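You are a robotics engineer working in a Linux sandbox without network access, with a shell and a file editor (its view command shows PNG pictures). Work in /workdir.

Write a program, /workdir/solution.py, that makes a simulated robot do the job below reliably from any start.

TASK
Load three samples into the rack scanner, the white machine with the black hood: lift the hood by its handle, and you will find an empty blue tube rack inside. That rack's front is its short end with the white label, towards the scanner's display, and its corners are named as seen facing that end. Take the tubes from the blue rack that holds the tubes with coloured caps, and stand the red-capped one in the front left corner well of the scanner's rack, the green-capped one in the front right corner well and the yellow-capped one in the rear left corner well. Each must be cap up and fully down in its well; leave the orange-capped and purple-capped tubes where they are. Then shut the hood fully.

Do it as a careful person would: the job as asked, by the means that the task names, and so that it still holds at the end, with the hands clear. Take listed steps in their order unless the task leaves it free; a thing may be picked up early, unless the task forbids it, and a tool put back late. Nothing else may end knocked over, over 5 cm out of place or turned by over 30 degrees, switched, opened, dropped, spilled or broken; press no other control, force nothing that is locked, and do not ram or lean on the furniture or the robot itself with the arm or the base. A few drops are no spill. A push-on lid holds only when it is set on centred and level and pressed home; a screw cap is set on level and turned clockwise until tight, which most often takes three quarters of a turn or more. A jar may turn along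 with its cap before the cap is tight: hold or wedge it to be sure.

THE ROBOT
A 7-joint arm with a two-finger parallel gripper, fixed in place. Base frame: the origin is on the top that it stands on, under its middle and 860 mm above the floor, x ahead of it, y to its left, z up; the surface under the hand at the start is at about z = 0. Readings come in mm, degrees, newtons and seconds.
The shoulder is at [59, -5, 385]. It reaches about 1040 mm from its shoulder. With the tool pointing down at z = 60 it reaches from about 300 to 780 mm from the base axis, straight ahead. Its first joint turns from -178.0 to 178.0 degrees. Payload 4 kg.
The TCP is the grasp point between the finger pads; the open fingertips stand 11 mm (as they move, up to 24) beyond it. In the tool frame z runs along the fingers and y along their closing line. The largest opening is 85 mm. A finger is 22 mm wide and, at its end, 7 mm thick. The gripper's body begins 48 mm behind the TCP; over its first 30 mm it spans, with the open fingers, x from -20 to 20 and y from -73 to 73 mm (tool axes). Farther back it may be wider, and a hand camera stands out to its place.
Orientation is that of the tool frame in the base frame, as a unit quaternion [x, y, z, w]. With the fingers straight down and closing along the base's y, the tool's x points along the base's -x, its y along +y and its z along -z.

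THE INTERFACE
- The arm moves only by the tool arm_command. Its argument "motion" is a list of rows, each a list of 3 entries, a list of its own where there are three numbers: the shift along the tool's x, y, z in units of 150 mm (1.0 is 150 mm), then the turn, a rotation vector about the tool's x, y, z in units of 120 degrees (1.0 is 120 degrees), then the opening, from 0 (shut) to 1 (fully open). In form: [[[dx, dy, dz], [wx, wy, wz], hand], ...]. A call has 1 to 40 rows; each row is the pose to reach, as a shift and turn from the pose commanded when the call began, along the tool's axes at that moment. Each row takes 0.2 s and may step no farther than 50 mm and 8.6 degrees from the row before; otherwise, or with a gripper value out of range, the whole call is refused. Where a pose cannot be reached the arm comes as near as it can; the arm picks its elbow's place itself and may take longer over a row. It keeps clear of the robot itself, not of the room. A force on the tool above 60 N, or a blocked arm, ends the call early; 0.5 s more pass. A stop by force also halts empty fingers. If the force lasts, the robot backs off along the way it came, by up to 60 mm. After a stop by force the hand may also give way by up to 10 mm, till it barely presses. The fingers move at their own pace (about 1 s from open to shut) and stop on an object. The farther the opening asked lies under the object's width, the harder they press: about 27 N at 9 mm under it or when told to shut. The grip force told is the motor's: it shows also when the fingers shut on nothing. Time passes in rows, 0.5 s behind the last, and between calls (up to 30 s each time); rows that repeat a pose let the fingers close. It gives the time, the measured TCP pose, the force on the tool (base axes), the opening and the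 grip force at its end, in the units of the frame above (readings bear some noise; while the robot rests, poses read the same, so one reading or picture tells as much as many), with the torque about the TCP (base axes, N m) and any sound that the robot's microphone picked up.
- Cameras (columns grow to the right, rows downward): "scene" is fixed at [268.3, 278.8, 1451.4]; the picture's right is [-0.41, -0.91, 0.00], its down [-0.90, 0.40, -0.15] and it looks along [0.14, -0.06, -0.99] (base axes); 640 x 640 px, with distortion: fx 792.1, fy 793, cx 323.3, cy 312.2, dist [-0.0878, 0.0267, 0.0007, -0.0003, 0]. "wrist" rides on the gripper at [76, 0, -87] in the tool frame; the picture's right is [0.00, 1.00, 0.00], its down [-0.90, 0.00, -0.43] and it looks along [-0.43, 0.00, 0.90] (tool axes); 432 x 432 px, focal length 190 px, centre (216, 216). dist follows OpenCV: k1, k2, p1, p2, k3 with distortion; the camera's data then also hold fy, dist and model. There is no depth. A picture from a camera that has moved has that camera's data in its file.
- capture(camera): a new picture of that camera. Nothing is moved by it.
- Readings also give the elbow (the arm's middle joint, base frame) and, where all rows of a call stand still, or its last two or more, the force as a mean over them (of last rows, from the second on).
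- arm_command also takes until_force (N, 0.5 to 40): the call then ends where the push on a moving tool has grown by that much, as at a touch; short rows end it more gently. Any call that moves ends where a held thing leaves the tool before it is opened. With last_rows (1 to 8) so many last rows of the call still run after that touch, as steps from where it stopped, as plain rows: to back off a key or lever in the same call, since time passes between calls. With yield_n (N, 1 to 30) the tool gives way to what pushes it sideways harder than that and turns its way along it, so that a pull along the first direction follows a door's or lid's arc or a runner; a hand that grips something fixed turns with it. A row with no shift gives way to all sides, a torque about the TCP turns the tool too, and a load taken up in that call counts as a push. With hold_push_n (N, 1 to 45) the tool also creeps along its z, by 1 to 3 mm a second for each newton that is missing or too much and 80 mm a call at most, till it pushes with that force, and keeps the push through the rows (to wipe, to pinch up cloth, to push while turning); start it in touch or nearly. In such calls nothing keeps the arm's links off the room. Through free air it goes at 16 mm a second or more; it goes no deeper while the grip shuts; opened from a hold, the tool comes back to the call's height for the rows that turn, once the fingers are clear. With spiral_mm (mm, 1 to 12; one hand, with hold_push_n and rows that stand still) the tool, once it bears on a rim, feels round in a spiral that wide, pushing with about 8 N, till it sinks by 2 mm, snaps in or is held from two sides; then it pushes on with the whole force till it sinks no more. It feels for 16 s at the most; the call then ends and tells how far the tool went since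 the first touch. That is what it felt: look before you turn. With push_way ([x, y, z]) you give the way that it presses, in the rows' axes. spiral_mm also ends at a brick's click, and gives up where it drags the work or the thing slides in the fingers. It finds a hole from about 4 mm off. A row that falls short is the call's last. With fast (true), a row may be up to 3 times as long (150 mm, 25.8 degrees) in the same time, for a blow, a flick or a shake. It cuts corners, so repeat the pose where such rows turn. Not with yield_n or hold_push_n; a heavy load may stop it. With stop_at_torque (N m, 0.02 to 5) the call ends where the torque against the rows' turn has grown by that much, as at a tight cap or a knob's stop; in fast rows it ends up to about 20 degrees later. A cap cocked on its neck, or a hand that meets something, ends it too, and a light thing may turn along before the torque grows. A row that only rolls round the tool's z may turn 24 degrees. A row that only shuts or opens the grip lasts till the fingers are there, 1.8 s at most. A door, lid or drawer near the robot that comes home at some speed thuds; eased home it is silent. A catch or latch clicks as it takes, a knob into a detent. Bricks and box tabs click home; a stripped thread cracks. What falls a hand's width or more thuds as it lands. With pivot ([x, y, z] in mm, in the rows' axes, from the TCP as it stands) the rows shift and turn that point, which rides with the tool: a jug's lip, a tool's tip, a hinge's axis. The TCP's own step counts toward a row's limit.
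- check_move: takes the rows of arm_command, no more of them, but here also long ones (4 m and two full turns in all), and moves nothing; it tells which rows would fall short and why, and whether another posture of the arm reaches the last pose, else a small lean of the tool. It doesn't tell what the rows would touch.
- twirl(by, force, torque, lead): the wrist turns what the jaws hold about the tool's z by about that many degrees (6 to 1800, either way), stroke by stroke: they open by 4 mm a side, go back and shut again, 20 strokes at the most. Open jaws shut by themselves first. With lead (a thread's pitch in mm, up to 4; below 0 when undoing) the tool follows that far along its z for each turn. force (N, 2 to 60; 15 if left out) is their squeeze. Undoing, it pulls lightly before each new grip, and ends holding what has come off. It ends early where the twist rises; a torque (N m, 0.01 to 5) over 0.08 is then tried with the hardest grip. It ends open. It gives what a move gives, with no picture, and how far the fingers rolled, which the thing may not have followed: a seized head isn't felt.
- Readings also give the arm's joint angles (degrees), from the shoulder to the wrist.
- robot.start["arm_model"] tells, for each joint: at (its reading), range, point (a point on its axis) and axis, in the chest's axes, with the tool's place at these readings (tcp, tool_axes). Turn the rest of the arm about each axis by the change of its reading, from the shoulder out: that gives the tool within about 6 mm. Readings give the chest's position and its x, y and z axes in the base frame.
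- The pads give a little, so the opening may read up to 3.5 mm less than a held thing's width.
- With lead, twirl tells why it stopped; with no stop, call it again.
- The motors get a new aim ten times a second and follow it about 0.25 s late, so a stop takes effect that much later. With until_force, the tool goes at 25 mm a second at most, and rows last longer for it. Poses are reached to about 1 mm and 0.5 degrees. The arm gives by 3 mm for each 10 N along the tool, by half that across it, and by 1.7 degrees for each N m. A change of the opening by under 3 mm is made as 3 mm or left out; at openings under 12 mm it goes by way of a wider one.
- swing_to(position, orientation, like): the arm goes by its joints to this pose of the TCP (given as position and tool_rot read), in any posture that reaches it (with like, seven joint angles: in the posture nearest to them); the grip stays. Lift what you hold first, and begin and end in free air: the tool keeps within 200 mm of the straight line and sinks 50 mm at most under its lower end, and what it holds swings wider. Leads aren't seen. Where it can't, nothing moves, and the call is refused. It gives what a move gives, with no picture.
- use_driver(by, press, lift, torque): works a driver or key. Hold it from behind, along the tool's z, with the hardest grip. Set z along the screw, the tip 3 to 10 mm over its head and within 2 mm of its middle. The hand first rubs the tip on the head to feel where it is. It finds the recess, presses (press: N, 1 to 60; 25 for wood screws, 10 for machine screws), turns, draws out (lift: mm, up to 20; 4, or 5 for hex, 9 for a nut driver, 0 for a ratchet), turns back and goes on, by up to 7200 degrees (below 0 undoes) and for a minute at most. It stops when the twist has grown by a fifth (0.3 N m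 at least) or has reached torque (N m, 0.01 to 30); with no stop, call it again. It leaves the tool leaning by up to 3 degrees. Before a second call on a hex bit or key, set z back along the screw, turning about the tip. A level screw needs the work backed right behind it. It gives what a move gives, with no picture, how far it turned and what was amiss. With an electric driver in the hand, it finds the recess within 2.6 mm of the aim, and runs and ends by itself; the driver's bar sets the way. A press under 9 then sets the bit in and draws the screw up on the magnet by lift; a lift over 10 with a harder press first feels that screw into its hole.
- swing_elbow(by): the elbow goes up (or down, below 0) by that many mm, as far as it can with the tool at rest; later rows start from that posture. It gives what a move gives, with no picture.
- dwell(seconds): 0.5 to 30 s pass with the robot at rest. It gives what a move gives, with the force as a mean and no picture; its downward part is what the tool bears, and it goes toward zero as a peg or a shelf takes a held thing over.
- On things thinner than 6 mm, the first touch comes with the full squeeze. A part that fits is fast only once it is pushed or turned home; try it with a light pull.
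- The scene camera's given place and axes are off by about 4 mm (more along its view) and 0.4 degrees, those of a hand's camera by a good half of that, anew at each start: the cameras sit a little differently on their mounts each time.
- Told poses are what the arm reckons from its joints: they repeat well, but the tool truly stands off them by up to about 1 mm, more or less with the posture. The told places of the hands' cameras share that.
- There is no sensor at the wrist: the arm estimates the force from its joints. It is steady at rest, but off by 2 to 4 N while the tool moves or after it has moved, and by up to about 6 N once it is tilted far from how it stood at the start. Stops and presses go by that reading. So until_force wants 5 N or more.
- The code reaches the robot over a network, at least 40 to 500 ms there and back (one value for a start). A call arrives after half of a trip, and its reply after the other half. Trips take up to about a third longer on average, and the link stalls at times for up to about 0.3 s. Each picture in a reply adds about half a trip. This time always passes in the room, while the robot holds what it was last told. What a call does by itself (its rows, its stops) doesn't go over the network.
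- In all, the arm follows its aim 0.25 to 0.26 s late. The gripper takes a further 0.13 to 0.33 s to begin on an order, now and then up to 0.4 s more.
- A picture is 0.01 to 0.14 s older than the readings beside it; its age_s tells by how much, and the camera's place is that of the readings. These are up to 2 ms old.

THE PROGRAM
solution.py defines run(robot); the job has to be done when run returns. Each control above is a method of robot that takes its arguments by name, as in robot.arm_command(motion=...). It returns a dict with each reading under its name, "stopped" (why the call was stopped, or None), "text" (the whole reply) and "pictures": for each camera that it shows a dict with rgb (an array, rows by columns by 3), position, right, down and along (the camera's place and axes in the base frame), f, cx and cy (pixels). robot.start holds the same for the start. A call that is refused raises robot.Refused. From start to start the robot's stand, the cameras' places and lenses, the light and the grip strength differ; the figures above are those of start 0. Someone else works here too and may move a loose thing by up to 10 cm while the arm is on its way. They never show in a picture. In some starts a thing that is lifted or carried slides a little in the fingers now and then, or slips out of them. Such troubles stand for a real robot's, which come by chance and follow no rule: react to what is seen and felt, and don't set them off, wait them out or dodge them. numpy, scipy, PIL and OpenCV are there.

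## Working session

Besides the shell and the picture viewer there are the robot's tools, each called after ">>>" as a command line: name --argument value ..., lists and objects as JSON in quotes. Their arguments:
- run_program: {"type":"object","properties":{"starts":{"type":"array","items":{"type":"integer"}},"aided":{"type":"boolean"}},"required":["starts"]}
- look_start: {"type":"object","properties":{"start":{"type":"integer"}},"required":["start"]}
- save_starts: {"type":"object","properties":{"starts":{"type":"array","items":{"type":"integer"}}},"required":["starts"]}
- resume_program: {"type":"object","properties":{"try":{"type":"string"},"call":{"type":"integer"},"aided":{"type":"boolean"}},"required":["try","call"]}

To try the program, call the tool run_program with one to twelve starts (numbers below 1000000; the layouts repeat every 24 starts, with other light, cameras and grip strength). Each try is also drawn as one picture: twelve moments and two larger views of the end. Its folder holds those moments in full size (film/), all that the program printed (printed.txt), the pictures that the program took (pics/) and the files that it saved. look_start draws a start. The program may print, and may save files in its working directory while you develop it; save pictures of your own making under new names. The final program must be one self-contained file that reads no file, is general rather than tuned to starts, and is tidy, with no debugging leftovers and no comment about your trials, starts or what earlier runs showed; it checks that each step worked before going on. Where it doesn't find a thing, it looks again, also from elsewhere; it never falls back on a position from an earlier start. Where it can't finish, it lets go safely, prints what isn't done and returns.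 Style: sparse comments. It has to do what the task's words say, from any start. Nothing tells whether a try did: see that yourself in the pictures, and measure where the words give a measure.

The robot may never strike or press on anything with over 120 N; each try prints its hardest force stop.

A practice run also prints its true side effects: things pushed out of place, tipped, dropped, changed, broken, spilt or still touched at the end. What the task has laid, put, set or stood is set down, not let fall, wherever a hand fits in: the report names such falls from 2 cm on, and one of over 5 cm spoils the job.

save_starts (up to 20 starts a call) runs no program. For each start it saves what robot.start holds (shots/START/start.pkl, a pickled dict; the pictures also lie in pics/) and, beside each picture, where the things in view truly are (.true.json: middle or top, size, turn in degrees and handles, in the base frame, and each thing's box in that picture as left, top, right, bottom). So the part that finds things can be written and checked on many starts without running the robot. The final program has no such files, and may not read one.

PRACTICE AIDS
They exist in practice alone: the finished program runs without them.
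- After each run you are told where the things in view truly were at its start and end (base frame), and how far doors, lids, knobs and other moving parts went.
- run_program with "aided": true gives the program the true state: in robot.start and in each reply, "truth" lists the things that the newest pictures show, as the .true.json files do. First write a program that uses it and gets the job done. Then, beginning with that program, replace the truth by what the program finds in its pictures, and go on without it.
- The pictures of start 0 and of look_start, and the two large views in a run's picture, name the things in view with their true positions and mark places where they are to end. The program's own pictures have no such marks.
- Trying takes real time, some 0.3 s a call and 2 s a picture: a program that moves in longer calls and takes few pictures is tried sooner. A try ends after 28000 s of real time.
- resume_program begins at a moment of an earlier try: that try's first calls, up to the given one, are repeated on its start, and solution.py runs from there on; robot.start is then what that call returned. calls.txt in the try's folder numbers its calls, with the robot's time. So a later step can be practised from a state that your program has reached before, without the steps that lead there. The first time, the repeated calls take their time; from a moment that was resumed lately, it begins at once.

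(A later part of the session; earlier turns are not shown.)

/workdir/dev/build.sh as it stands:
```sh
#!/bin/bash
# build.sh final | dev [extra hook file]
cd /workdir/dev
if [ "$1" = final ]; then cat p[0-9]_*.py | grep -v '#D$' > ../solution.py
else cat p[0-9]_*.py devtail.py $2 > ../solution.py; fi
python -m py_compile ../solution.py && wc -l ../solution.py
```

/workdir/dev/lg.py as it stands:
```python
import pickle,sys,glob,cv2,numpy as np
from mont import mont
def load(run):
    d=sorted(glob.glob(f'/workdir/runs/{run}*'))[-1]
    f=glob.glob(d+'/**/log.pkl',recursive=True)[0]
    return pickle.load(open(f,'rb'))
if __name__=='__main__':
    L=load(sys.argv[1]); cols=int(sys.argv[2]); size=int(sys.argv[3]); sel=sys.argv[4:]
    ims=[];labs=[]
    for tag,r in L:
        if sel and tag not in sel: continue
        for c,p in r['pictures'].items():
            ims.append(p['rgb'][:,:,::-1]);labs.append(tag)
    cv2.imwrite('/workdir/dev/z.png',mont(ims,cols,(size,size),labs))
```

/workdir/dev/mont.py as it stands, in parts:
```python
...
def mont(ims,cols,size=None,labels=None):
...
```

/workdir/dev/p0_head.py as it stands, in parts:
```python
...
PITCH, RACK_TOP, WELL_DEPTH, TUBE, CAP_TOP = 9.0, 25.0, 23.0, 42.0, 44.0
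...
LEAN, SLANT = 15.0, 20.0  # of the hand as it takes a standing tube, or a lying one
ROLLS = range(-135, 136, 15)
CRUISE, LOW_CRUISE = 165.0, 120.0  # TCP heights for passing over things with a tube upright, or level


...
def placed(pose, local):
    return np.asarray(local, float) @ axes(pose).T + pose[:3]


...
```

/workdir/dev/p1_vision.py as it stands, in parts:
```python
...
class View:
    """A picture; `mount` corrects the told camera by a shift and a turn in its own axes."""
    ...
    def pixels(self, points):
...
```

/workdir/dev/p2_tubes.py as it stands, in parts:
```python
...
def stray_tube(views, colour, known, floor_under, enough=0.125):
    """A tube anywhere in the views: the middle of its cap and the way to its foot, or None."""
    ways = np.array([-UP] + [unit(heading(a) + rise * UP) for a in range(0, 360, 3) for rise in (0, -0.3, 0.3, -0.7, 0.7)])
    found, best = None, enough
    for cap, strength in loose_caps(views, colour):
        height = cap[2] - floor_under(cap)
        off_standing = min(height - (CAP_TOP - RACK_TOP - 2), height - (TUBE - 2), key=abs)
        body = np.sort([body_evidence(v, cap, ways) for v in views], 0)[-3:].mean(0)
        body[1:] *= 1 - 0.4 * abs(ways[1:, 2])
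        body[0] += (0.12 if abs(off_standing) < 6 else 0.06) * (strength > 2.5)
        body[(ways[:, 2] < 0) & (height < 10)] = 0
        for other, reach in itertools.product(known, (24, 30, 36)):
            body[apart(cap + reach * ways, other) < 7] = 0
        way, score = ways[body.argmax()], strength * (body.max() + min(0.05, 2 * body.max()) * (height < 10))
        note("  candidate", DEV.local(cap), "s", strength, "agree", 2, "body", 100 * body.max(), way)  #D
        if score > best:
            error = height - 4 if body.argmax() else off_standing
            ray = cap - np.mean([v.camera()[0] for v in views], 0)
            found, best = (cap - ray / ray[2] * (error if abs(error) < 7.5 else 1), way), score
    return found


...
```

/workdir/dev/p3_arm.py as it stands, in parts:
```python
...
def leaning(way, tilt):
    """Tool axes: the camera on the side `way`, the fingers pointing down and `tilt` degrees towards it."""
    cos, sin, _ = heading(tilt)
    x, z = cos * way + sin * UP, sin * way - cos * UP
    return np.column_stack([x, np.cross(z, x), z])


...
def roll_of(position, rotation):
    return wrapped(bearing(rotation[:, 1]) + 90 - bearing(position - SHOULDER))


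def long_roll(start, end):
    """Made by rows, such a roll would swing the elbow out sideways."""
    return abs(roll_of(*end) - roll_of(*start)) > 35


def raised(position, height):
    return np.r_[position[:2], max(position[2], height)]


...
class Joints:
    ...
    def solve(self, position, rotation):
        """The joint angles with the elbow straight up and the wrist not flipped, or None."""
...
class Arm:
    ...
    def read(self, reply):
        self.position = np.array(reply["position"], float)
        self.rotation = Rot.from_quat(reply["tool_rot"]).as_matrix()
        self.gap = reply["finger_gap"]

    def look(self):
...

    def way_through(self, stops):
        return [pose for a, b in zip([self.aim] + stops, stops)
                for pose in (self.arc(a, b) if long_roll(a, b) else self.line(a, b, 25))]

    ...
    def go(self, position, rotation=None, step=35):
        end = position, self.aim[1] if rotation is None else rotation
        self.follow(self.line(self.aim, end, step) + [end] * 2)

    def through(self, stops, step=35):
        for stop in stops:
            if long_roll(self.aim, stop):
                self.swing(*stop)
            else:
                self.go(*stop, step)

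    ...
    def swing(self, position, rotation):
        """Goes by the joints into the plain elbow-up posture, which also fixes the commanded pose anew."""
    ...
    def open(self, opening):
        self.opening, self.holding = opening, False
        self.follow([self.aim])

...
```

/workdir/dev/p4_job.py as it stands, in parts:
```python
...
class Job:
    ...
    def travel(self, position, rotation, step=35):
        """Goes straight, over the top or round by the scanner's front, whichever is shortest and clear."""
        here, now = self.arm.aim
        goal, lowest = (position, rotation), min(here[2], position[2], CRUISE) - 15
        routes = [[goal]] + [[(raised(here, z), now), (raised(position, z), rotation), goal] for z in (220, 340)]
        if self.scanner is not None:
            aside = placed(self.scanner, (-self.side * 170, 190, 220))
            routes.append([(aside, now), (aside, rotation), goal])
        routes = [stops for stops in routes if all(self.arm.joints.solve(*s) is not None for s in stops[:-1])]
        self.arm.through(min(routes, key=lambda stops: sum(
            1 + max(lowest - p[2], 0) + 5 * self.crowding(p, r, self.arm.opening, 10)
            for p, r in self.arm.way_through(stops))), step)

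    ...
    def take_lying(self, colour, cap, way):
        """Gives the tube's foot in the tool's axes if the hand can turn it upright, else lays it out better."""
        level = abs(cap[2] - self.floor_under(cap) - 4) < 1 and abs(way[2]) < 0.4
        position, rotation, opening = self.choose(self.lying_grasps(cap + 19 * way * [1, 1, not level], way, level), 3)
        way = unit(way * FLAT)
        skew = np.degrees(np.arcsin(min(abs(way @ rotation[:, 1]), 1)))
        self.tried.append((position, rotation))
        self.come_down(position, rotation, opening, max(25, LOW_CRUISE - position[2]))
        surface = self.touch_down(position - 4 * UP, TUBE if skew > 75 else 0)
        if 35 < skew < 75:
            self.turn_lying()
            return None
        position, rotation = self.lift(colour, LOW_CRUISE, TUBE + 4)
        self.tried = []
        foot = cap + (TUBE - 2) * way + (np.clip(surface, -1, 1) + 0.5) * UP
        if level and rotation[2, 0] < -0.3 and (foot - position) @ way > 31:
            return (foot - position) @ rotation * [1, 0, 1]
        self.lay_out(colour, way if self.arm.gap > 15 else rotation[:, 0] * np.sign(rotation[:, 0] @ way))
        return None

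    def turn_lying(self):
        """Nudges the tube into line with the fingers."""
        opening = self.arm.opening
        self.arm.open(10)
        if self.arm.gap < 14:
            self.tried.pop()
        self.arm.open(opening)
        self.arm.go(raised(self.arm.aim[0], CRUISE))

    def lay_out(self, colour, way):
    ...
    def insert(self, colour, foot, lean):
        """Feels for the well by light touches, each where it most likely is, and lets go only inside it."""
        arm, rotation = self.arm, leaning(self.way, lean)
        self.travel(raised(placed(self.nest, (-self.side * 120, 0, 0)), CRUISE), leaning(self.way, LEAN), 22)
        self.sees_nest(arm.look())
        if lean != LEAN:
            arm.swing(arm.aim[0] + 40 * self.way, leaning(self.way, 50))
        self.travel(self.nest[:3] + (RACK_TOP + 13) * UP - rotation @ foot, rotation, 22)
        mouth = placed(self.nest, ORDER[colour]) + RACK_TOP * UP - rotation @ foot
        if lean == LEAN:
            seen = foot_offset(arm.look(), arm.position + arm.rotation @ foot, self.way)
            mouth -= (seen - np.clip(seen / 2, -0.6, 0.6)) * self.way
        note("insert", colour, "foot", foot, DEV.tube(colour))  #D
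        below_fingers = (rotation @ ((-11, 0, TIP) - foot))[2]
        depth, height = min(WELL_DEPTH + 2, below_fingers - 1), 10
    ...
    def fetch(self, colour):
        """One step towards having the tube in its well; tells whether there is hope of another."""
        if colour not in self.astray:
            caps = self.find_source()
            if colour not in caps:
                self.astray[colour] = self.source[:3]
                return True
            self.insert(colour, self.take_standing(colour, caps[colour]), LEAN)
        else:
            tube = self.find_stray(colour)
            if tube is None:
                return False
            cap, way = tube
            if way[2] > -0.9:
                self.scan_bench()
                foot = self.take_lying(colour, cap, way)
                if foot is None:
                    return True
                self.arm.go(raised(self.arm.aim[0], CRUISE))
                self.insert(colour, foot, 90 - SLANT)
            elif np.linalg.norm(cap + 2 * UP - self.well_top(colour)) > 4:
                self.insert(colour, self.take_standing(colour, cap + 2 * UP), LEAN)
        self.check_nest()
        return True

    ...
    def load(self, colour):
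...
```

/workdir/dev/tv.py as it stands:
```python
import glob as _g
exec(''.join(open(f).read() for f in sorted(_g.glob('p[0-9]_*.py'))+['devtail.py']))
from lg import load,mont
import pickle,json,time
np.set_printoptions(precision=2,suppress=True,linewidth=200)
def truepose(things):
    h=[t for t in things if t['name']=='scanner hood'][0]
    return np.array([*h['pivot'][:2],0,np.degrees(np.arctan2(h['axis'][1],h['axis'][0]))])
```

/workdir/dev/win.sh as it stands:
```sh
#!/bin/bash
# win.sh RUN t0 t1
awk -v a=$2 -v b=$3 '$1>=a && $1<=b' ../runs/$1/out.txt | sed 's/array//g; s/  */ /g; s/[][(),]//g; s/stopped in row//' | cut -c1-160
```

```bash
cd /workdir/dev && ./win.sh 022_start31 545 600 | cut -c1-230; echo; ./win.sh 022_start28 349 372 | cut -c1-150; ./win.sh 022_start31 25 60 | cut -c1-150
```

```text
 545.6 .arm 292 19  26.3 25.1 127.2 F -1.7 -1.0 3.2 g 8.1 82 74 -1 30 6 62 -20 
 545.6 poke 0. 0. -0.1 0.3 sunk 23.16 of 24.54
 547.0 .arm 293 1  26.2 25.2 125.1 F -0.8 -0.9 -0.9 g 15.6 82 74 -1 30 6 62 -20 
 548.6 .arm 294 4  26.6 24.9 165.9 F -0.4 -0.7 -0.7 g 15.6 82 72 -2 28 6 66 -19 
 550.6 .arm 295 6 -57.3 95.7 152.3 F 0.6 -2.3 -0.4 g 15.6 88 57 0 65 8 44 -27 
 550.6 .pic 84 wrist
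 550.6 sees nest -2.3 72.1 73.8 1.6 -2.3 72.1 74.  1.6
 550.6 cap check red red -0.1 -0. -1. 
 550.6 cap check green green -0.3 0.2 -1. 
 550.6 cap check yellow yellow -0.3 -0. -1. 
 553.6 .arm 297 8 -57.2 96.6 340.1 F 0.3 0.1 -0.1 g 19.5 87 47 -2 50 7 70 -23 
 556.9 .swi 298 0 -27.3 -81.6 345.1 F 3.3 -2.0 0.9 g 19.5 68 55 -3 32 -6 74 22 
 558.3 .arm 299 3 -27.3 -81.6 344.6 F 3.3 -1.8 0.9 g 19.5 68 55 -3 33 -5 74 22 
 559.2 .swi 300 0 -27.3 -81.6 344.6 F 3.3 -1.9 0.9 g 19.5 68 55 -3 33 -5 74 22 
 560.8 .arm 301 4 -12.8 -81.5 305.6 F -0.2 -0.5 -0.5 g 19.5 69 59 -3 33 -5 70 22 
 563.2 .arm 302 8  -3.3 -81.4 278.6 F 0.8 -2.2 0.5 g 19.5 69 61 -3 32 -5 68 22 
 564.5 .arm 303 1  -3.3 -81.4 278.9 F 1.0 -2.3 0.5 g 0.0 69 61 -3 32 -5 68 22 
 566.1 .arm 304 1  -3.3 -81.4 278.8 F 0.9 -2.4 0.5 g 20.1 69 61 -3 32 -5 68 22 
 567.9 .arm 305 5 -27.4 -81.5 345.2 F 1.2 -1.3 -0.4 g 20.1 68 55 -3 33 -5 74 22 
 570.7 .arm 306 10 -40. 152.4 245.5 F -0.9 -1.1 0.1 g 20.1 91 52 2 56 -2 57 1 
 572.1 .arm 307 3 -40. 152.3 245.6 F -1.0 -1.1 0.2 g 20.1 91 52 2 56 -2 57 1 
 572.1 .pic 85 wrist
 572.1 hood None
 577.6 .swi 309 0 -40. 152.1 245.2 F 0.3 -1.4 0.5 g 20.1 89 52 -2 56 2 57 44 
 577.6 .pic 86 wrist
 577.6 hood None
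 583.3 .arm 311 10 -27.6 -81.4 344.8 F 0.3 -1.4 -2.0 g 20.1 69 55 1 34 -9 73 24 
 584.5 .swi 312 0 -27.6 -81.5 344.8 F 0.3 -1.4 -2.0 g 20.1 69 55 1 34 -9 73 24 
 586.1 .arm 313 4 -12.8 -81.7 304.9 F 0.7 -1.2 1.5 g 20.1 70 58 1 34 -9 70 24 
 588.4 .arm 314 8  -3.1 -81.4 278.7 F -0.2 -1.1 0.3 g 20.1 70 61 1 33 -9 68 24 
 590.0 .arm 315 1  -3.3 -81.4 278.8 F 0.7 0.0 0.0 g 0.0 70 61 1 33 -9 68 24 
 591.4 .arm 316 1  -3.3 -81.4 278.8 F 0.7 -0.1 -0.1 g 20.1 70 61 1 33 -9 68 24 
 593.1 .arm 317 5 -27.3 -82.1 344.6 F 0.2 -1.3 -0.9 g 20.1 69 55 0 33 -8 74 23 
 596.0 .arm 318 10 -40.2 152.3 244.9 F -0.4 -1.8 1.5 g 20.1 91 52 3 57 -3 57 2 
 597.4 .arm 319 3 -40.2 152.2 245.2 F -0.2 -1.7 1.4 g 20.1 91 52 3 57 -3 57 2 
 597.4 .pic 87 wrist
 597.4 hood None

 350.0 .arm 212 8 -54.3 115.9 340.8 F 1.0 2.1 -0.3 g 19.6 89 48 -2 48 9 71 -27 
 353.3 .swi 213 0 -29.4 -62.9 343.9 F 0.7 3.0 -0.8 g 19.6 71 53 0 37 -6 71 20 
 354.5 .arm 214 3 -29.3 -62.5 344.8 F 0.8 2.9 -1.1 g 19.6 71 53 0 37 -6 71 20 
 355.3 .swi 215 0 -29.3 -62.5 344.7 F 0.6 3.0 -1.1 g 19.6 71 53 0 37 -6 71 20 
 356.8 .arm 216 4 -15.2 -62.8 305.4 F 0.9 1.6 0.2 g 19.6 71 56 -1 37 -6 68 19 
 359.0 .arm 217 8  -5.8 -62.3 278.7 F -0.3 1.6 -0.6 g 19.6 71 59 -1 37 -6 65 19 
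 360.4 .arm 218 1  -5.8 -62.5 278.8 F 0.0 1.3 0.8 g 8.0 71 59 -1 37 -6 66 20 
 368.8 .arm 219 39  -5.2 195.6 124.6 F 4.6 -2.4 1.4 g 8.0 102 64 10 56 5 42 -10 thud
 371.0 .arm 220 1  -5.1 195.7 124.8 F 1.2 1.7 -0.9 g 20.0 102 64 10 56 5 42 -10 
 27.1 .swi 6 0 -37.3 158.8 245.1 F -2.0 0.6 -2.8 g 85.2 91 53 0 55 0 57 90 
 27.1 .pic 3 wrist
 27.1 scanner -1.4 -0.8 0.  -0.0
 35.5 .swi 8 0 -30.2 207. 187.5 F -1.4 0.1 -1.7 g 85.2 100 56 0 63 18 45 -19 
 36.4 .swi 9 0 -30.2 206.9 187.5 F -1.6 0.1 -1.7 g 85.2 100 56 0 63 18 45 -19 
 38.0 .arm 10 4 -16.3 200.1 148.8 F 0.0 -2.3 0.7 g 19.5 99 60 1 61 18 42 -19 
 40.6 .arm 11 9  -6.1 195.4 123.1 F -0.7 -0.5 1.1 g 19.5 99 63 1 58 18 41 -18 
 42.1 .arm 12 1  -6.1 194.8 123.1 F 0.9 -1.0 1.5 g 8.1 98 63 0 58 18 41 -18 
 50.1 .arm 13 36  -6.4 -60.7 279.4 F -0.7 1.2 -1.4 g 8.1 68 60 -14 37 7 65 15 
 51.5 .arm 14 1  -6.3 -60.8 280.5 F 1.0 -1.7 -0.8 g 20.1 68 60 -14 37 7 65 15 
 53.2 .arm 15 5 -30.3 -60.3 345.7 F -1.0 0.3 -1.4 g 20.1 67 54 -14 37 6 71 15 
 54.6 .arm 16 3 -30.2 -60.4 345.7 F -0.8 0.4 -1.3 g 20.1 67 54 -14 37 6 71 15 
 57.0 .arm 17 8 -29.9 120.3 339.8 F 1.1 0.1 1.4 g 20.1 84 52 -11 41 9 73 -4 
 59.0 .arm 18 6 -30.1 120.1 205.4 F -0.4 -1.4 -1.1 g 20.1 83 56 -10 56 10 54 -6 
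 59.0 .pic 4 wrist
```

```bash
cd /workdir/dev && grep "sees nest" ../runs/022_start31/out.txt | sed 's/array//g' | cut -c1-60; python - <<'E'
from tv import *
L=pickle.load(open('/workdir/runs/022_start31/log.pkl','rb'));p=None
for n,x in L:
    for t in x.get('truth',[]):
        if t['name']=='scanner hood':
            k=(t['pivot'],[v for k,v in t.items() if k in('angle','at','turned_to','value')])
            if k!=p: print(n,k)
            p=k
E
```

```text
  81.7 sees nest (([-1.9, 88.4, 69.1]), 0.1) (([-2.3, 88.9, 
 207.8 sees nest (([ 0.5, 89.6, 74. ]), -0.0) (([ 0.4, 89.6,
 222.5 sees nest (([ 0.8, 90.2, 73.9]), -0.0) (([ 0.8, 90.2,
 384.9 sees nest (([ 0.9, 90.2, 73.7]), -0.1) (([ 0.8, 90.2,
 408.6 sees nest (([ 1. , 89.9, 73.8]), -0.2) (([ 1. , 89.9,
 535.4 sees nest (([-2.1, 72.2, 73.9]), 1.4) (([-2.2, 72.2, 
 550.6 sees nest (([-2.3, 72.1, 73.8]), 1.6) (([-2.3, 72.1, 
0 ([210.0, 750.0, 80.0], [])
64 ([227.0, 750.0, 80.0], [])
```

```bash
cd /workdir/dev && ./win.sh 022_start31 401 440 | cut -c1-200; grep -n "pic 64 " ../runs/022_start31/out.txt
```

```text
 402.1 .arm 216 10 -51.6 149.3 118.1 F 0.9 0.1 -1.5 g 7.5 104 70 -2 100 -44 -63 9 
 402.1 poke -0.6 0.1 -0.5 0.2 sunk 13.95 of 13.61
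 403.4 .arm 217 1 -51.6 149.2 118.2 F 1.0 0.1 -1.4 g 16.5 104 70 -2 100 -44 -63 9 
 405.0 .arm 218 4 -52.1 149.5 158.1 F 0.7 -1.2 -3.4 g 16.5 104 64 -2 102 -45 -61 12 
 408.6 .arm 219 9 -56.1 114.6 151.8 F -0.2 -1.2 0.4 g 16.5 73 63 -39 64 -128 -56 126 
 408.6 .pic 63 wrist
 408.6 sees nest  1.  89.9 73.8 -0.2  1.  89.9 74.  -0.2
 408.6 cap check red red -0.1 -0.2 -1. 
 408.6 cap check green green -0.4 -0.2 -1. 
 408.6 cap check yellow None 0
 408.6 chose -399.1 -12.5 110.  roll -86.93 cost 60 72.98 crowd 0 16 tilt 15.0
 410.9 .arm 221 4 -56.5 115.2 219.5 F -0.2 -2.4 -0.1 g 16.5 73 59 -43 60 -131 -63 130 
 424.1 .swi 222 0 -399.3 -12.9 220.2 F -2.2 0.0 0.2 g 16.5 77 27 1 114 21 44 -114 
 425.7 .arm 223 4 -399.1 -12.5 165.2 F -1.0 -0.4 0.6 g 16.5 79 33 3 116 24 35 -118 
 426.7 .swi 224 0 -399. -12.5 165.3 F -2.2 -1.0 -0.5 g 16.5 78 33 2 116 25 35 -119 
 428.3 .arm 225 4 -400. -13. 110.3 F -0.1 -2.0 -0.1 g 16.5 80 41 5 118 27 26 -123 
 428.3 .pic 64 wrist
 428.3 source True -427.3 -91.4 -0.2 -1.7
 428.3 {'purple': -31.5 4.5 'yellow': -4.5 49.5 'orange': 31.5 4.5}
 428.3 chose -428. -37.7 53.2 roll -90.71 cost 0 45.37 crowd 1.43 16 tilt 15.0
 431.3 .arm 227 4 -427.8 -38. 110.3 F -2.2 0.8 -0.1 g 16.5 77 41 7 120 24 25 -125 
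 432.7 .arm 228 3 -428.4 -37.6 89.1 F -2.4 -1.0 0.0 g 16.5 78 44 8 120 25 22 -126 
 432.7 .pic 65 wrist
 432.7 cap check yellow yellow  0.2 -0.4 -1. 
 436.1 .arm 230 11 -428.1 -38.4 53.2 F -1.8 -0.7 1.0 g 16.5 79 49 10 119 25 16 -127 
 437.7 .arm 231 1 -428.2 -38.3 53.1 F -1.8 -0.6 1.2 g 8.4 79 49 10 120 25 16 -127 
304: 428.3     .pic 64 wrist
```

```bash
cd /workdir/dev && grep -h -B2 "^ *\(137.9\|468.1\) stray" ../runs/022_start31/out.txt | cut -c1-120;  grep -h -B2 "^ *124.6 stray" ../runs/022_start28/out.txt | cut -c1-120; for r in 015_start1:555 016_start3:347 016_start3:591 015_start0:279; do awk -v t=${r#*:} '$1>=t && (/TROUBLE/||/ stray /)' ../runs/${r%:*}/out.txt | head -2 | sed 's/array//g; s/  */ /g; s/[][(),]//g'; done; python - <<'E'
from tv import *
ims=[];labs=[]
import re
for run,t,c in (('022_start31','137.9',(-399,-40,35)),('022_start31','468.1',(-431,-41,35)),('022_start28','124.6',(-399,-41,35))):
    L=dict(pickle.load(open(f'/workdir/runs/{run}/log.pkl','rb')));st=pickle.load(open(f'/workdir/runs/{run}/state.pkl','rb'))
    n=int(re.search(t+r' +\.pic (\d+) wrist',open(f'/workdir/runs/{run}/out.txt').read()).group(1))
    for t in range(n-3,n+1):
        v=View(L[str(t)]['pictures']['wrist'],st['mount'])
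        u,w=v.pixels(placed(st['S'],c)).astype(int)
        im=np.pad(v.rgb,((50,50),(50,50),(0,0)))[w+5:w+95,u+5:u+95,::-1]
        ims.append((255*(im/255.)**0.8).astype(np.uint8));labs.append(str(t))
cv2.imwrite('z.png',mont(ims,4,(240,240),labs))
E
```

```text
 137.9   candidate [-398.7  -40.2   42. ] s 9.02 agree 2 body 13.82 [0.8 0.1 0.6]
 137.9   candidate [-399.1  -86.3   47. ] s 1.63 agree 2 body 7.7 [ 0.8  0.3 -0.6]
 137.9 stray (array([-398.8,  -40.5,   41. ]), array([0.8, 0.1, 0.6])) ('true', array([-399.,  -40.,   21.]), -82.0, 0)
--
 468.1     .pic 73 wrist
 468.1   candidate [-430.5  -40.9   42. ] s 7.29 agree 2 body 14.15 [-0.2 -0.8 -0.6]
 468.1 stray (array([-430.6,  -41.1,   41. ]), array([-0.2, -0.8, -0.6])) ('true', array([-431.,  -41.,   21.]), -70.0, 
 124.6   candidate [-399.1  -40.    43.5] s 7.32 agree 2 body 12.66 [-0.2 -0.8 -0.6]
 124.6   candidate [-399.9  -83.5   51. ] s 1.67 agree 2 body 6.86 [0.8 0.5 0.3]
 124.6 stray (array([-399.2,  -40.2,   42.5]), array([-0.2, -0.8, -0.6])) ('true', array([-399.,  -41.,   21.]), -64.0, 
 555.1 TROUBLE it slipped out of the fingers -363.5 55.6 116.8
 582.8 stray -474.3 26.8 4.  -0.2 1.  0.  'true' -480. 49. 4. 104.0 89
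 347.9 TROUBLE it slipped out of the fingers -251.9 79. 165.1
 364.3 stray None 'true' -332.3 209.3 4.  -29.0 89
 591.0 TROUBLE it slipped out of the fingers -253.9 254.4 77.8
 614.3 stray -289.6 239.3 4.  -0.6 0.8 0.  'true' -287.8 262.3 4.  132.0 89
 279.8 TROUBLE it slipped out of the fingers -116.7 -44.9 220.6
 297.3 stray None 'true'  40.3 -139.3 4.  -25.0 89
```

View /workdir/dev/z.png

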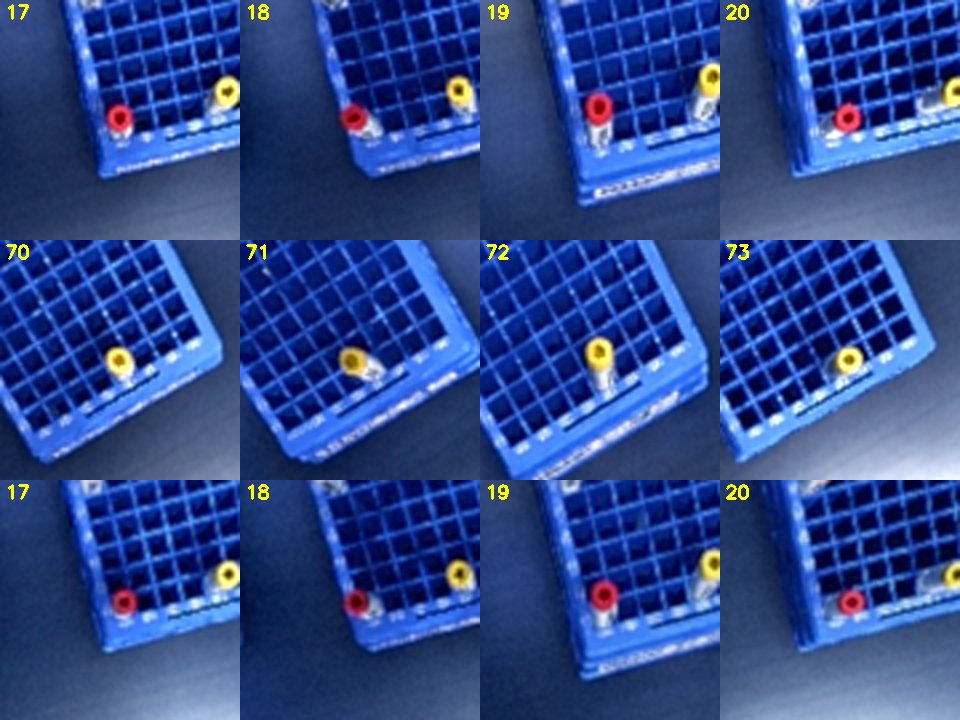

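```bash
cd /workdir/dev && python - <<'E'
s=open('p2_tubes.py').read()
s=s.replace('''        off_standing = min(height - (CAP_TOP - RACK_TOP - 2), height - (TUBE - 2), key=abs)
''','''        off_seated = height - (CAP_TOP - RACK_TOP - 2)
        off_standing = min(off_seated, height - (TUBE - 2), key=abs)
''')
s=s.replace("body[0] += (0.12 if abs(off_standing) < 6 else 0.06) * (strength > 2.5)","body[0] += (0.25 if abs(off_seated) < 3.5 else 0.12 if abs(off_standing) < 6 else 0.06) * (strength > 2.5)")
open('p2_tubes.py','w').write(s)

s=open('p3_arm.py').read()
old=s[s.index('def long_roll'):s.index('def raised')]
s=s.replace(old,'')
s=s.replace('''    def way_through(self, stops):''','''    def by_joints(self, start, end):
        """Made by rows, a long roll swings the elbow out and a way through the straight wrist may flip it."""
        first, last = self.joints.solve(*start), self.joints.solve(*end)
        return abs(roll_of(*end) - roll_of(*start)) > 35 or (first is not None and last is not None and first[5] * last[5] < 0)

    def way_through(self, stops):''')
s=s.replace('if long_roll(a, b)','if self.by_joints(a, b)').replace('if long_roll(self.aim, stop)','if self.by_joints(self.aim, stop)')
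s=s.replace('''        self.gap = reply["finger_gap"]
''','''        self.gap, self.flipped = reply["finger_gap"], abs(reply["joint angles"][4]) > 90
''')
open('p3_arm.py','w').write(s)

s=open('p4_job.py').read()
s=s.replace('''        here, now = self.arm.aim
        goal,''','''        if self.arm.flipped:
            self.arm.go(raised(self.arm.aim[0], OVER_HOOD))
            self.arm.swing(*self.arm.aim)
        here, now = self.arm.aim
        goal,''').replace("for z in (220, 340)]","for z in (220, OVER_HOOD)]")
s=s.replace('''                self.arm.go(raised(self.arm.aim[0], CRUISE))
                self.insert(colour, foot, 90''','''                self.insert(colour, foot, 90''')
s=s.replace("self.travel(raised(placed(self.nest, (-self.side * 120, 0, 0)), CRUISE), leaning(self.way, LEAN), 22)","beside = placed(self.nest, (-self.side * 120, 0, 0))\n        self.travel(raised(beside, min(arm.aim[0][2], CRUISE)), leaning(self.way, LEAN), 22)")
s=s.replace("arm.swing(arm.aim[0] + 40 * self.way, leaning(self.way, 50))","arm.swing(raised(beside + 30 * self.way, CRUISE), leaning(self.way, 50))")
open('p4_job.py','w').write(s)
s=open('p0_head.py').read()
s=s.replace("CRUISE, LOW_CRUISE = 165.0, 120.0  # TCP heights for passing over things with a tube upright, or level","CRUISE, LOW_CRUISE = 165.0, 120.0  # TCP heights for passing over things with a tube upright, or level\nOVER_HOOD = 340.0")
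open('p0_head.py','w').write(s)
E
grep -n "long_roll" p*.py; python -c "
import pickle; print(list(pickle.load(open('/workdir/shots/0/start.pkl','rb')).keys()))"; ./win.sh 022_start25 423 445 | cut -c1-130;  ./win.sh 022_start31 371 397 | cut -c1-130
```

```text
['stopped', 'text', 'clock', 'position', 'tool_rot', 'contact_force', 'ft_torque', 'finger_gap', 'gripper_force', 'joint angles', 'elbow', 'chest position', 'chest axes', 'pictures', 'arm_model']
 423.7 .arm 233 14 -319.1 36.7 26.5 F 0.7 -1.4 1.9 g 18.0 -24 60 1 91 0 49 3  10: TOUCH 
 423.7 touch down 0.43
 425.0 .arm 234 3 -319.8 37.3 27.6 F 0.3 -1.2 0.8 g 18.0 -24 60 1 91 0 49 3 
 426.6 .arm 235 1 -319.8 37.3 27.6 F 0.2 -1.2 0.9 g 7.5 -24 60 1 91 0 49 3 
 428.7 .arm 236 7 -319.5 36.9 120.6 F -0.3 1.8 0.0 g 7.5 -24 50 1 92 0 58 3 
 430.2 .arm 237 4 -319.6 36.8 165.2 F 2.4 0.6 0.5 g 7.5 -24 45 1 91 0 64 4 
 433.4 .arm 238 12 -119.9 92.1 164.6 F 0.5 -0.8 0.5 g 7.5 -6 43 6 93 0 29 -15 
 433.4 .pic 68 wrist
 433.4 sees nest  0.3 89.8 73.6 -1.1  0.2 89.7 73.9 -1.1
 438.1 .swi 240 0 -83.9 74.5 165.3 F 0.1 1.4 -0.2 g 7.5 -5 48 0 117 -27 -36 9 
 440.1 .arm 241 6 -20.5 99.9 143.9 F -0.7 1.0 -1.3 g 7.5 2 65 0 110 -28 -66 2 
 440.1 insert yellow foot -22.6 0. 32.5 'true' -118. 92. 137. -85.0 55
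 441.8 .arm 242 5  9.6 49.1 141.5 F 0.1 2.0 -1.8 g 7.5 -3 66 2 104 -22 -60 2 
 444.3 .arm 243 13  10.5 49.2 132.8 F 0.9 1.2 -0.4 g 7.5 -4 67 2 104 -22 -61 2  9: TOUCH 
 444.3 poke 0. 0.  0.4 -0.1 sunk -1.53 of 12.85
 371.4 .arm 203 14 -502.8 -44.9 26.6 F 0.5 0.1 2.1 g 18.0 23 59 -15 142 12 -28 -125  10: TOUCH 
 371.4 touch down 0.53
 372.7 .arm 204 3 -502.9 -44.9 27.6 F 1.6 -0.1 1.1 g 18.0 23 58 -15 142 12 -28 -125 
 374.5 .arm 205 1 -502.9 -44.9 27.6 F 1.4 0.1 1.3 g 7.5 23 58 -15 142 12 -28 -125 
 377.0 .arm 206 8 -502.8 -44.8 119.9 F -0.3 -0.9 -1.2 g 7.5 16 40 -26 143 10 -9 -128 
 378.6 .arm 207 4 -503.1 -44.8 164.5 F 1.4 -0.8 0.0 g 7.5 8 31 -35 141 8 2 -130 
 384.9 .swi 208 0 -119.5 90. 165.1 F -0.4 -2.3 -0.6 g 7.5 87 49 0 81 10 37 -29 
 384.9 .pic 62 wrist
 384.9 sees nest  0.9 90.2 73.7 -0.1  0.8 90.2 74.  -0.1
 390.5 .swi 210 0 -83. 73.8 164.9 F 1.1 -1.6 0.0 g 7.5 93 51 1 105 -45 -30 22 
 392.5 .arm 211 6 -19.8 99.7 145.  F 1.9 -2.0 -1.7 g 7.5 99 66 0 97 -39 -57 11 
 392.5 insert green foot -23.4 0. 32.5 'true' -118. 90. 137. 126.0 55
 394.3 .arm 212 5 -51.2 149.3 141.9 F -0.3 -1.6 -1.7 g 7.5 104 66 -2 102 -44 -62 10 
 396.9 .arm 213 13 -50.7 149.2 132.5 F 1.2 -0.6 -0.9 g 7.5 104 68 -2 101 -44 -63 10  9: TOUCH 
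 396.9 poke 0. 0.  0.4 -0.1 sunk -0.45 of 13.61
```

```bash
cd /workdir/dev && sed -i 's/(np.clip(surface, -1, 1) + 0.5) \* UP/np.clip(surface \/ 2, -0.5, 0.5) * UP/' p4_job.py
(cat drops.py; echo 'SEED, DROP, KINDS = 4, list(ORDER), ["source","carry","carry","carry","carry","edge","nest"]') > h.py; ./build.sh dev h.py
```

```text
1295 ../solution.py
```

>>> run_program --starts '[24,25,27,28,34,20]' --aided true

```text
start 24: the program ran to its end; ended at 626 s after 347 calls; force stops 0; side effects: none; picture: runs/023_start24/film.png
truly, at the start (base frame, mm): scanner hood middle [581.0, 338.0, 113.0], turned to -0.0 degrees (shut 0.0, open 100.0)
truly, at the end (base frame, mm): scanner hood middle [581.0, 338.0, 113.0], turned to -0.0 degrees (shut 0.0, open 100.0); rack scanner middle [580.0, 339.0, 43.0], turned -135.0 degrees; tube reader middle [417.0, 205.0, 31.0], turned -135.0 degrees; rack scanner cord middle [717.0, 174.0, 9.0]; tube reader cord middle [562.0, 73.0, 7.0]; rack scanner plug middle [784.0, 108.0, 72.0], turned -135.0 degrees; window sponge middle [492.0, -9.0, 16.0]
truly, parts that move: scanner hood turns from 0 (shut) to 100 (open) degrees: -0 at the start, -0 to 100 on the way, -0 at the end; scan key slides from 0 (shut) to 2 (open) mm: -0 at the start, -0 to -0 on the way, -0 at the end; clear key slides from 0 (shut) to 2 (open) mm: -0 at the start, -0 to -0 on the way, -0 at the end

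start 25: the program ran to its end; ended at 521 s after 258 calls; force stops 0; side effects: none; picture: runs/023_start25/film.png
truly, at the start (base frame, mm): scanner hood middle [750.0, -122.0, 113.0], turned to -0.0 degrees (shut 0.0, open 100.0); empty rack well h1 top [718.0, -71.0, 76.0], turned 180.0 degrees
truly, at the end (base frame, mm): scanner hood middle [750.0, -122.0, 113.0], turned to -0.0 degrees (shut 0.0, open 100.0); rack scanner middle [750.0, -120.0, 43.0], turned 180.0 degrees; tube reader middle [540.0, -100.0, 31.0], turned 180.0 degrees; rack scanner cord middle [730.0, -334.0, 9.0]; tube reader cord middle [549.0, -296.0, 7.0]; rack scanner plug middle [730.0, -428.0, 72.0], turned 180.0 degrees; window sponge middle [440.0, -300.0, 16.0]
truly, parts that move: scanner hood turns from 0 (shut) to 100 (open) degrees: -0 at the start, -0 to 100 on the way, -0 at the end; scan key slides from 0 (shut) to 2 (open) mm: -0 at the start, -0 to -0 on the way, -0 at the end; clear key slides from 0 (shut) to 2 (open) mm: -0 at the start, -0 to -0 on the way, -0 at the end

start 27: the program ran to its end; ended at 616 s after 346 calls; force stops 0; side effects: vial red on the floor; vial red/cap on the floor; picture: runs/023_start27/film.png
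truly, at the start (base frame, mm): scanner hood middle [581.0, 338.0, 113.0], turned to -0.0 degrees (shut 0.0, open 100.0); tube reader middle [417.0, 205.0, 31.0], turned -135.0 degrees
truly, at the end (base frame, mm): scanner hood middle [675.0, 243.0, 163.0], turned to 98.6 degrees (shut 0.0, open 100.0); empty rack well a1 top [567.0, 397.0, 76.0], turned -135.0 degrees; yellow capped tube middle [637.0, 327.0, 95.0], turned 10.0 degrees; empty rack well a12 top [637.0, 327.0, 76.0], turned -135.0 degrees; green capped tube middle [522.0, 352.0, 95.0], turned -125.0 degrees; empty rack well h1 top [522.0, 353.0, 76.0], turned -135.0 degrees; empty tube rack middle [580.0, 340.0, 87.0], turned -135.0 degrees; tube cap middle [637.0, 327.0, 116.0], turned 10.0 degrees; tube cap middle [522.0, 352.0, 116.0], turned -125.0 degrees; rack scanner middle [580.0, 339.0, 43.0], turned -135.0 degrees; rack scanner cord middle [717.0, 174.0, 9.0]; tube reader middle [417.0, 205.0, 31.0], turned -135.0 degrees; rack scanner plug middle [784.0, 108.0, 72.0], turned -135.0 degrees; tube reader cord middle [562.0, 73.0, 7.0]
truly, parts that move: scanner hood turns from 0 (shut) to 100 (open) degrees: -0 at the start, -0 to 98.6 on the way, 98.6 at the end; scan key slides from 0 (shut) to 2 (open) mm: -0 at the start, -0 to -0 on the way, -0 at the end; clear key slides from 0 (shut) to 2 (open) mm: -0 at the start, -0 to -0 on the way, -0 at the end
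Not done: the red-capped tube is not in its well.
Not done: the hood is not shut.

start 28: the program ran to its end; ended at 418 s after 250 calls; force stops 0; side effects: none; picture: runs/023_start28/film.png
truly, at the start (base frame, mm): scanner hood middle [122.0, 750.0, 113.0], turned to -0.0 degrees (shut 0.0, open 100.0); empty rack well h1 top [71.0, 718.0, 76.0], turned -90.0 degrees; tube reader middle [100.0, 540.0, 31.0], turned -90.0 degrees
truly, at the end (base frame, mm): scanner hood middle [122.0, 750.0, 113.0], turned to -0.0 degrees (shut 0.0, open 100.0); rack scanner middle [120.0, 750.0, 43.0], turned -90.0 degrees; tube reader middle [100.0, 540.0, 31.0], turned -90.0 degrees; rack scanner cord middle [334.0, 730.0, 9.0]; tube reader cord middle [296.0, 549.0, 7.0]; rack scanner plug middle [428.0, 730.0, 72.0], turned -90.0 degrees; window sponge middle [300.0, 440.0, 16.0]
truly, parts that move: scanner hood turns from 0 (shut) to 100 (open) degrees: -0 at the start, -0 to 100 on the way, -0 at the end; scan key slides from 0 (shut) to 2 (open) mm: -0 at the start, -0 to -0 on the way, -0 at the end; clear key slides from 0 (shut) to 2 (open) mm: -0 at the start, -0 to -0 on the way, -0 at the end

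start 34: the program ran to its end; ended at 698 s after 360 calls; force stops 0; side effects: none; picture: runs/023_start34/film.png
truly, at the start (base frame, mm): scanner hood middle [122.0, 750.0, 113.0], turned to -0.0 degrees (shut 0.0, open 100.0); empty rack well h1 top [71.0, 718.0, 76.0], turned -90.0 degrees
truly, at the end (base frame, mm): scanner hood middle [122.0, 750.0, 113.0], turned to -0.0 degrees (shut 0.0, open 100.0); rack scanner middle [120.0, 750.0, 43.0], turned -90.0 degrees; tube reader middle [101.0, 543.0, 31.0], turned -93.0 degrees; rack scanner cord middle [334.0, 730.0, 9.0]; tube reader cord middle [296.0, 549.0, 7.0]; rack scanner plug middle [428.0, 730.0, 72.0], turned -90.0 degrees; window sponge middle [300.0, 440.0, 16.0]
truly, parts that move: scanner hood turns from 0 (shut) to 100 (open) degrees: -0 at the start, -0 to 100 on the way, -0 at the end; scan key slides from 0 (shut) to 2 (open) mm: -0 at the start, -0 to -0 on the way, -0 at the end; clear key slides from 0 (shut) to 2 (open) mm: -0 at the start, -0 to -0 on the way, -0 at the end

start 20: the program ran to its end; ended at 502 s after 240 calls; force stops 0; side effects: none; picture: runs/023_start20/film.png
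truly, at the start (base frame, mm): scanner hood middle [616.0, 374.0, 113.0], turned to -0.0 degrees (shut 0.0, open 100.0)
truly, at the end (base frame, mm): scanner hood middle [616.0, 374.0, 113.0], turned to -0.0 degrees (shut 0.0, open 100.0); rack scanner middle [615.0, 375.0, 43.0], turned -135.0 degrees; tube reader middle [453.0, 241.0, 31.0], turned -135.0 degrees; rack scanner cord middle [752.0, 210.0, 9.0]; tube reader cord middle [598.0, 108.0, 7.0]; rack scanner plug middle [819.0, 143.0, 72.0], turned -135.0 degrees; window sponge middle [523.0, 28.0, 16.0]
truly, parts that move: scanner hood turns from 0 (shut) to 100 (open) degrees: -0 at the start, -0 to 100 on the way, -0 at the end; scan key slides from 0 (shut) to 2 (open) mm: -0 at the start, -0 to -0 on the way, -0 at the end; clear key slides from 0 (shut) to 2 (open) mm: -0 at the start, -0 to -0 on the way, -0 at the end
```

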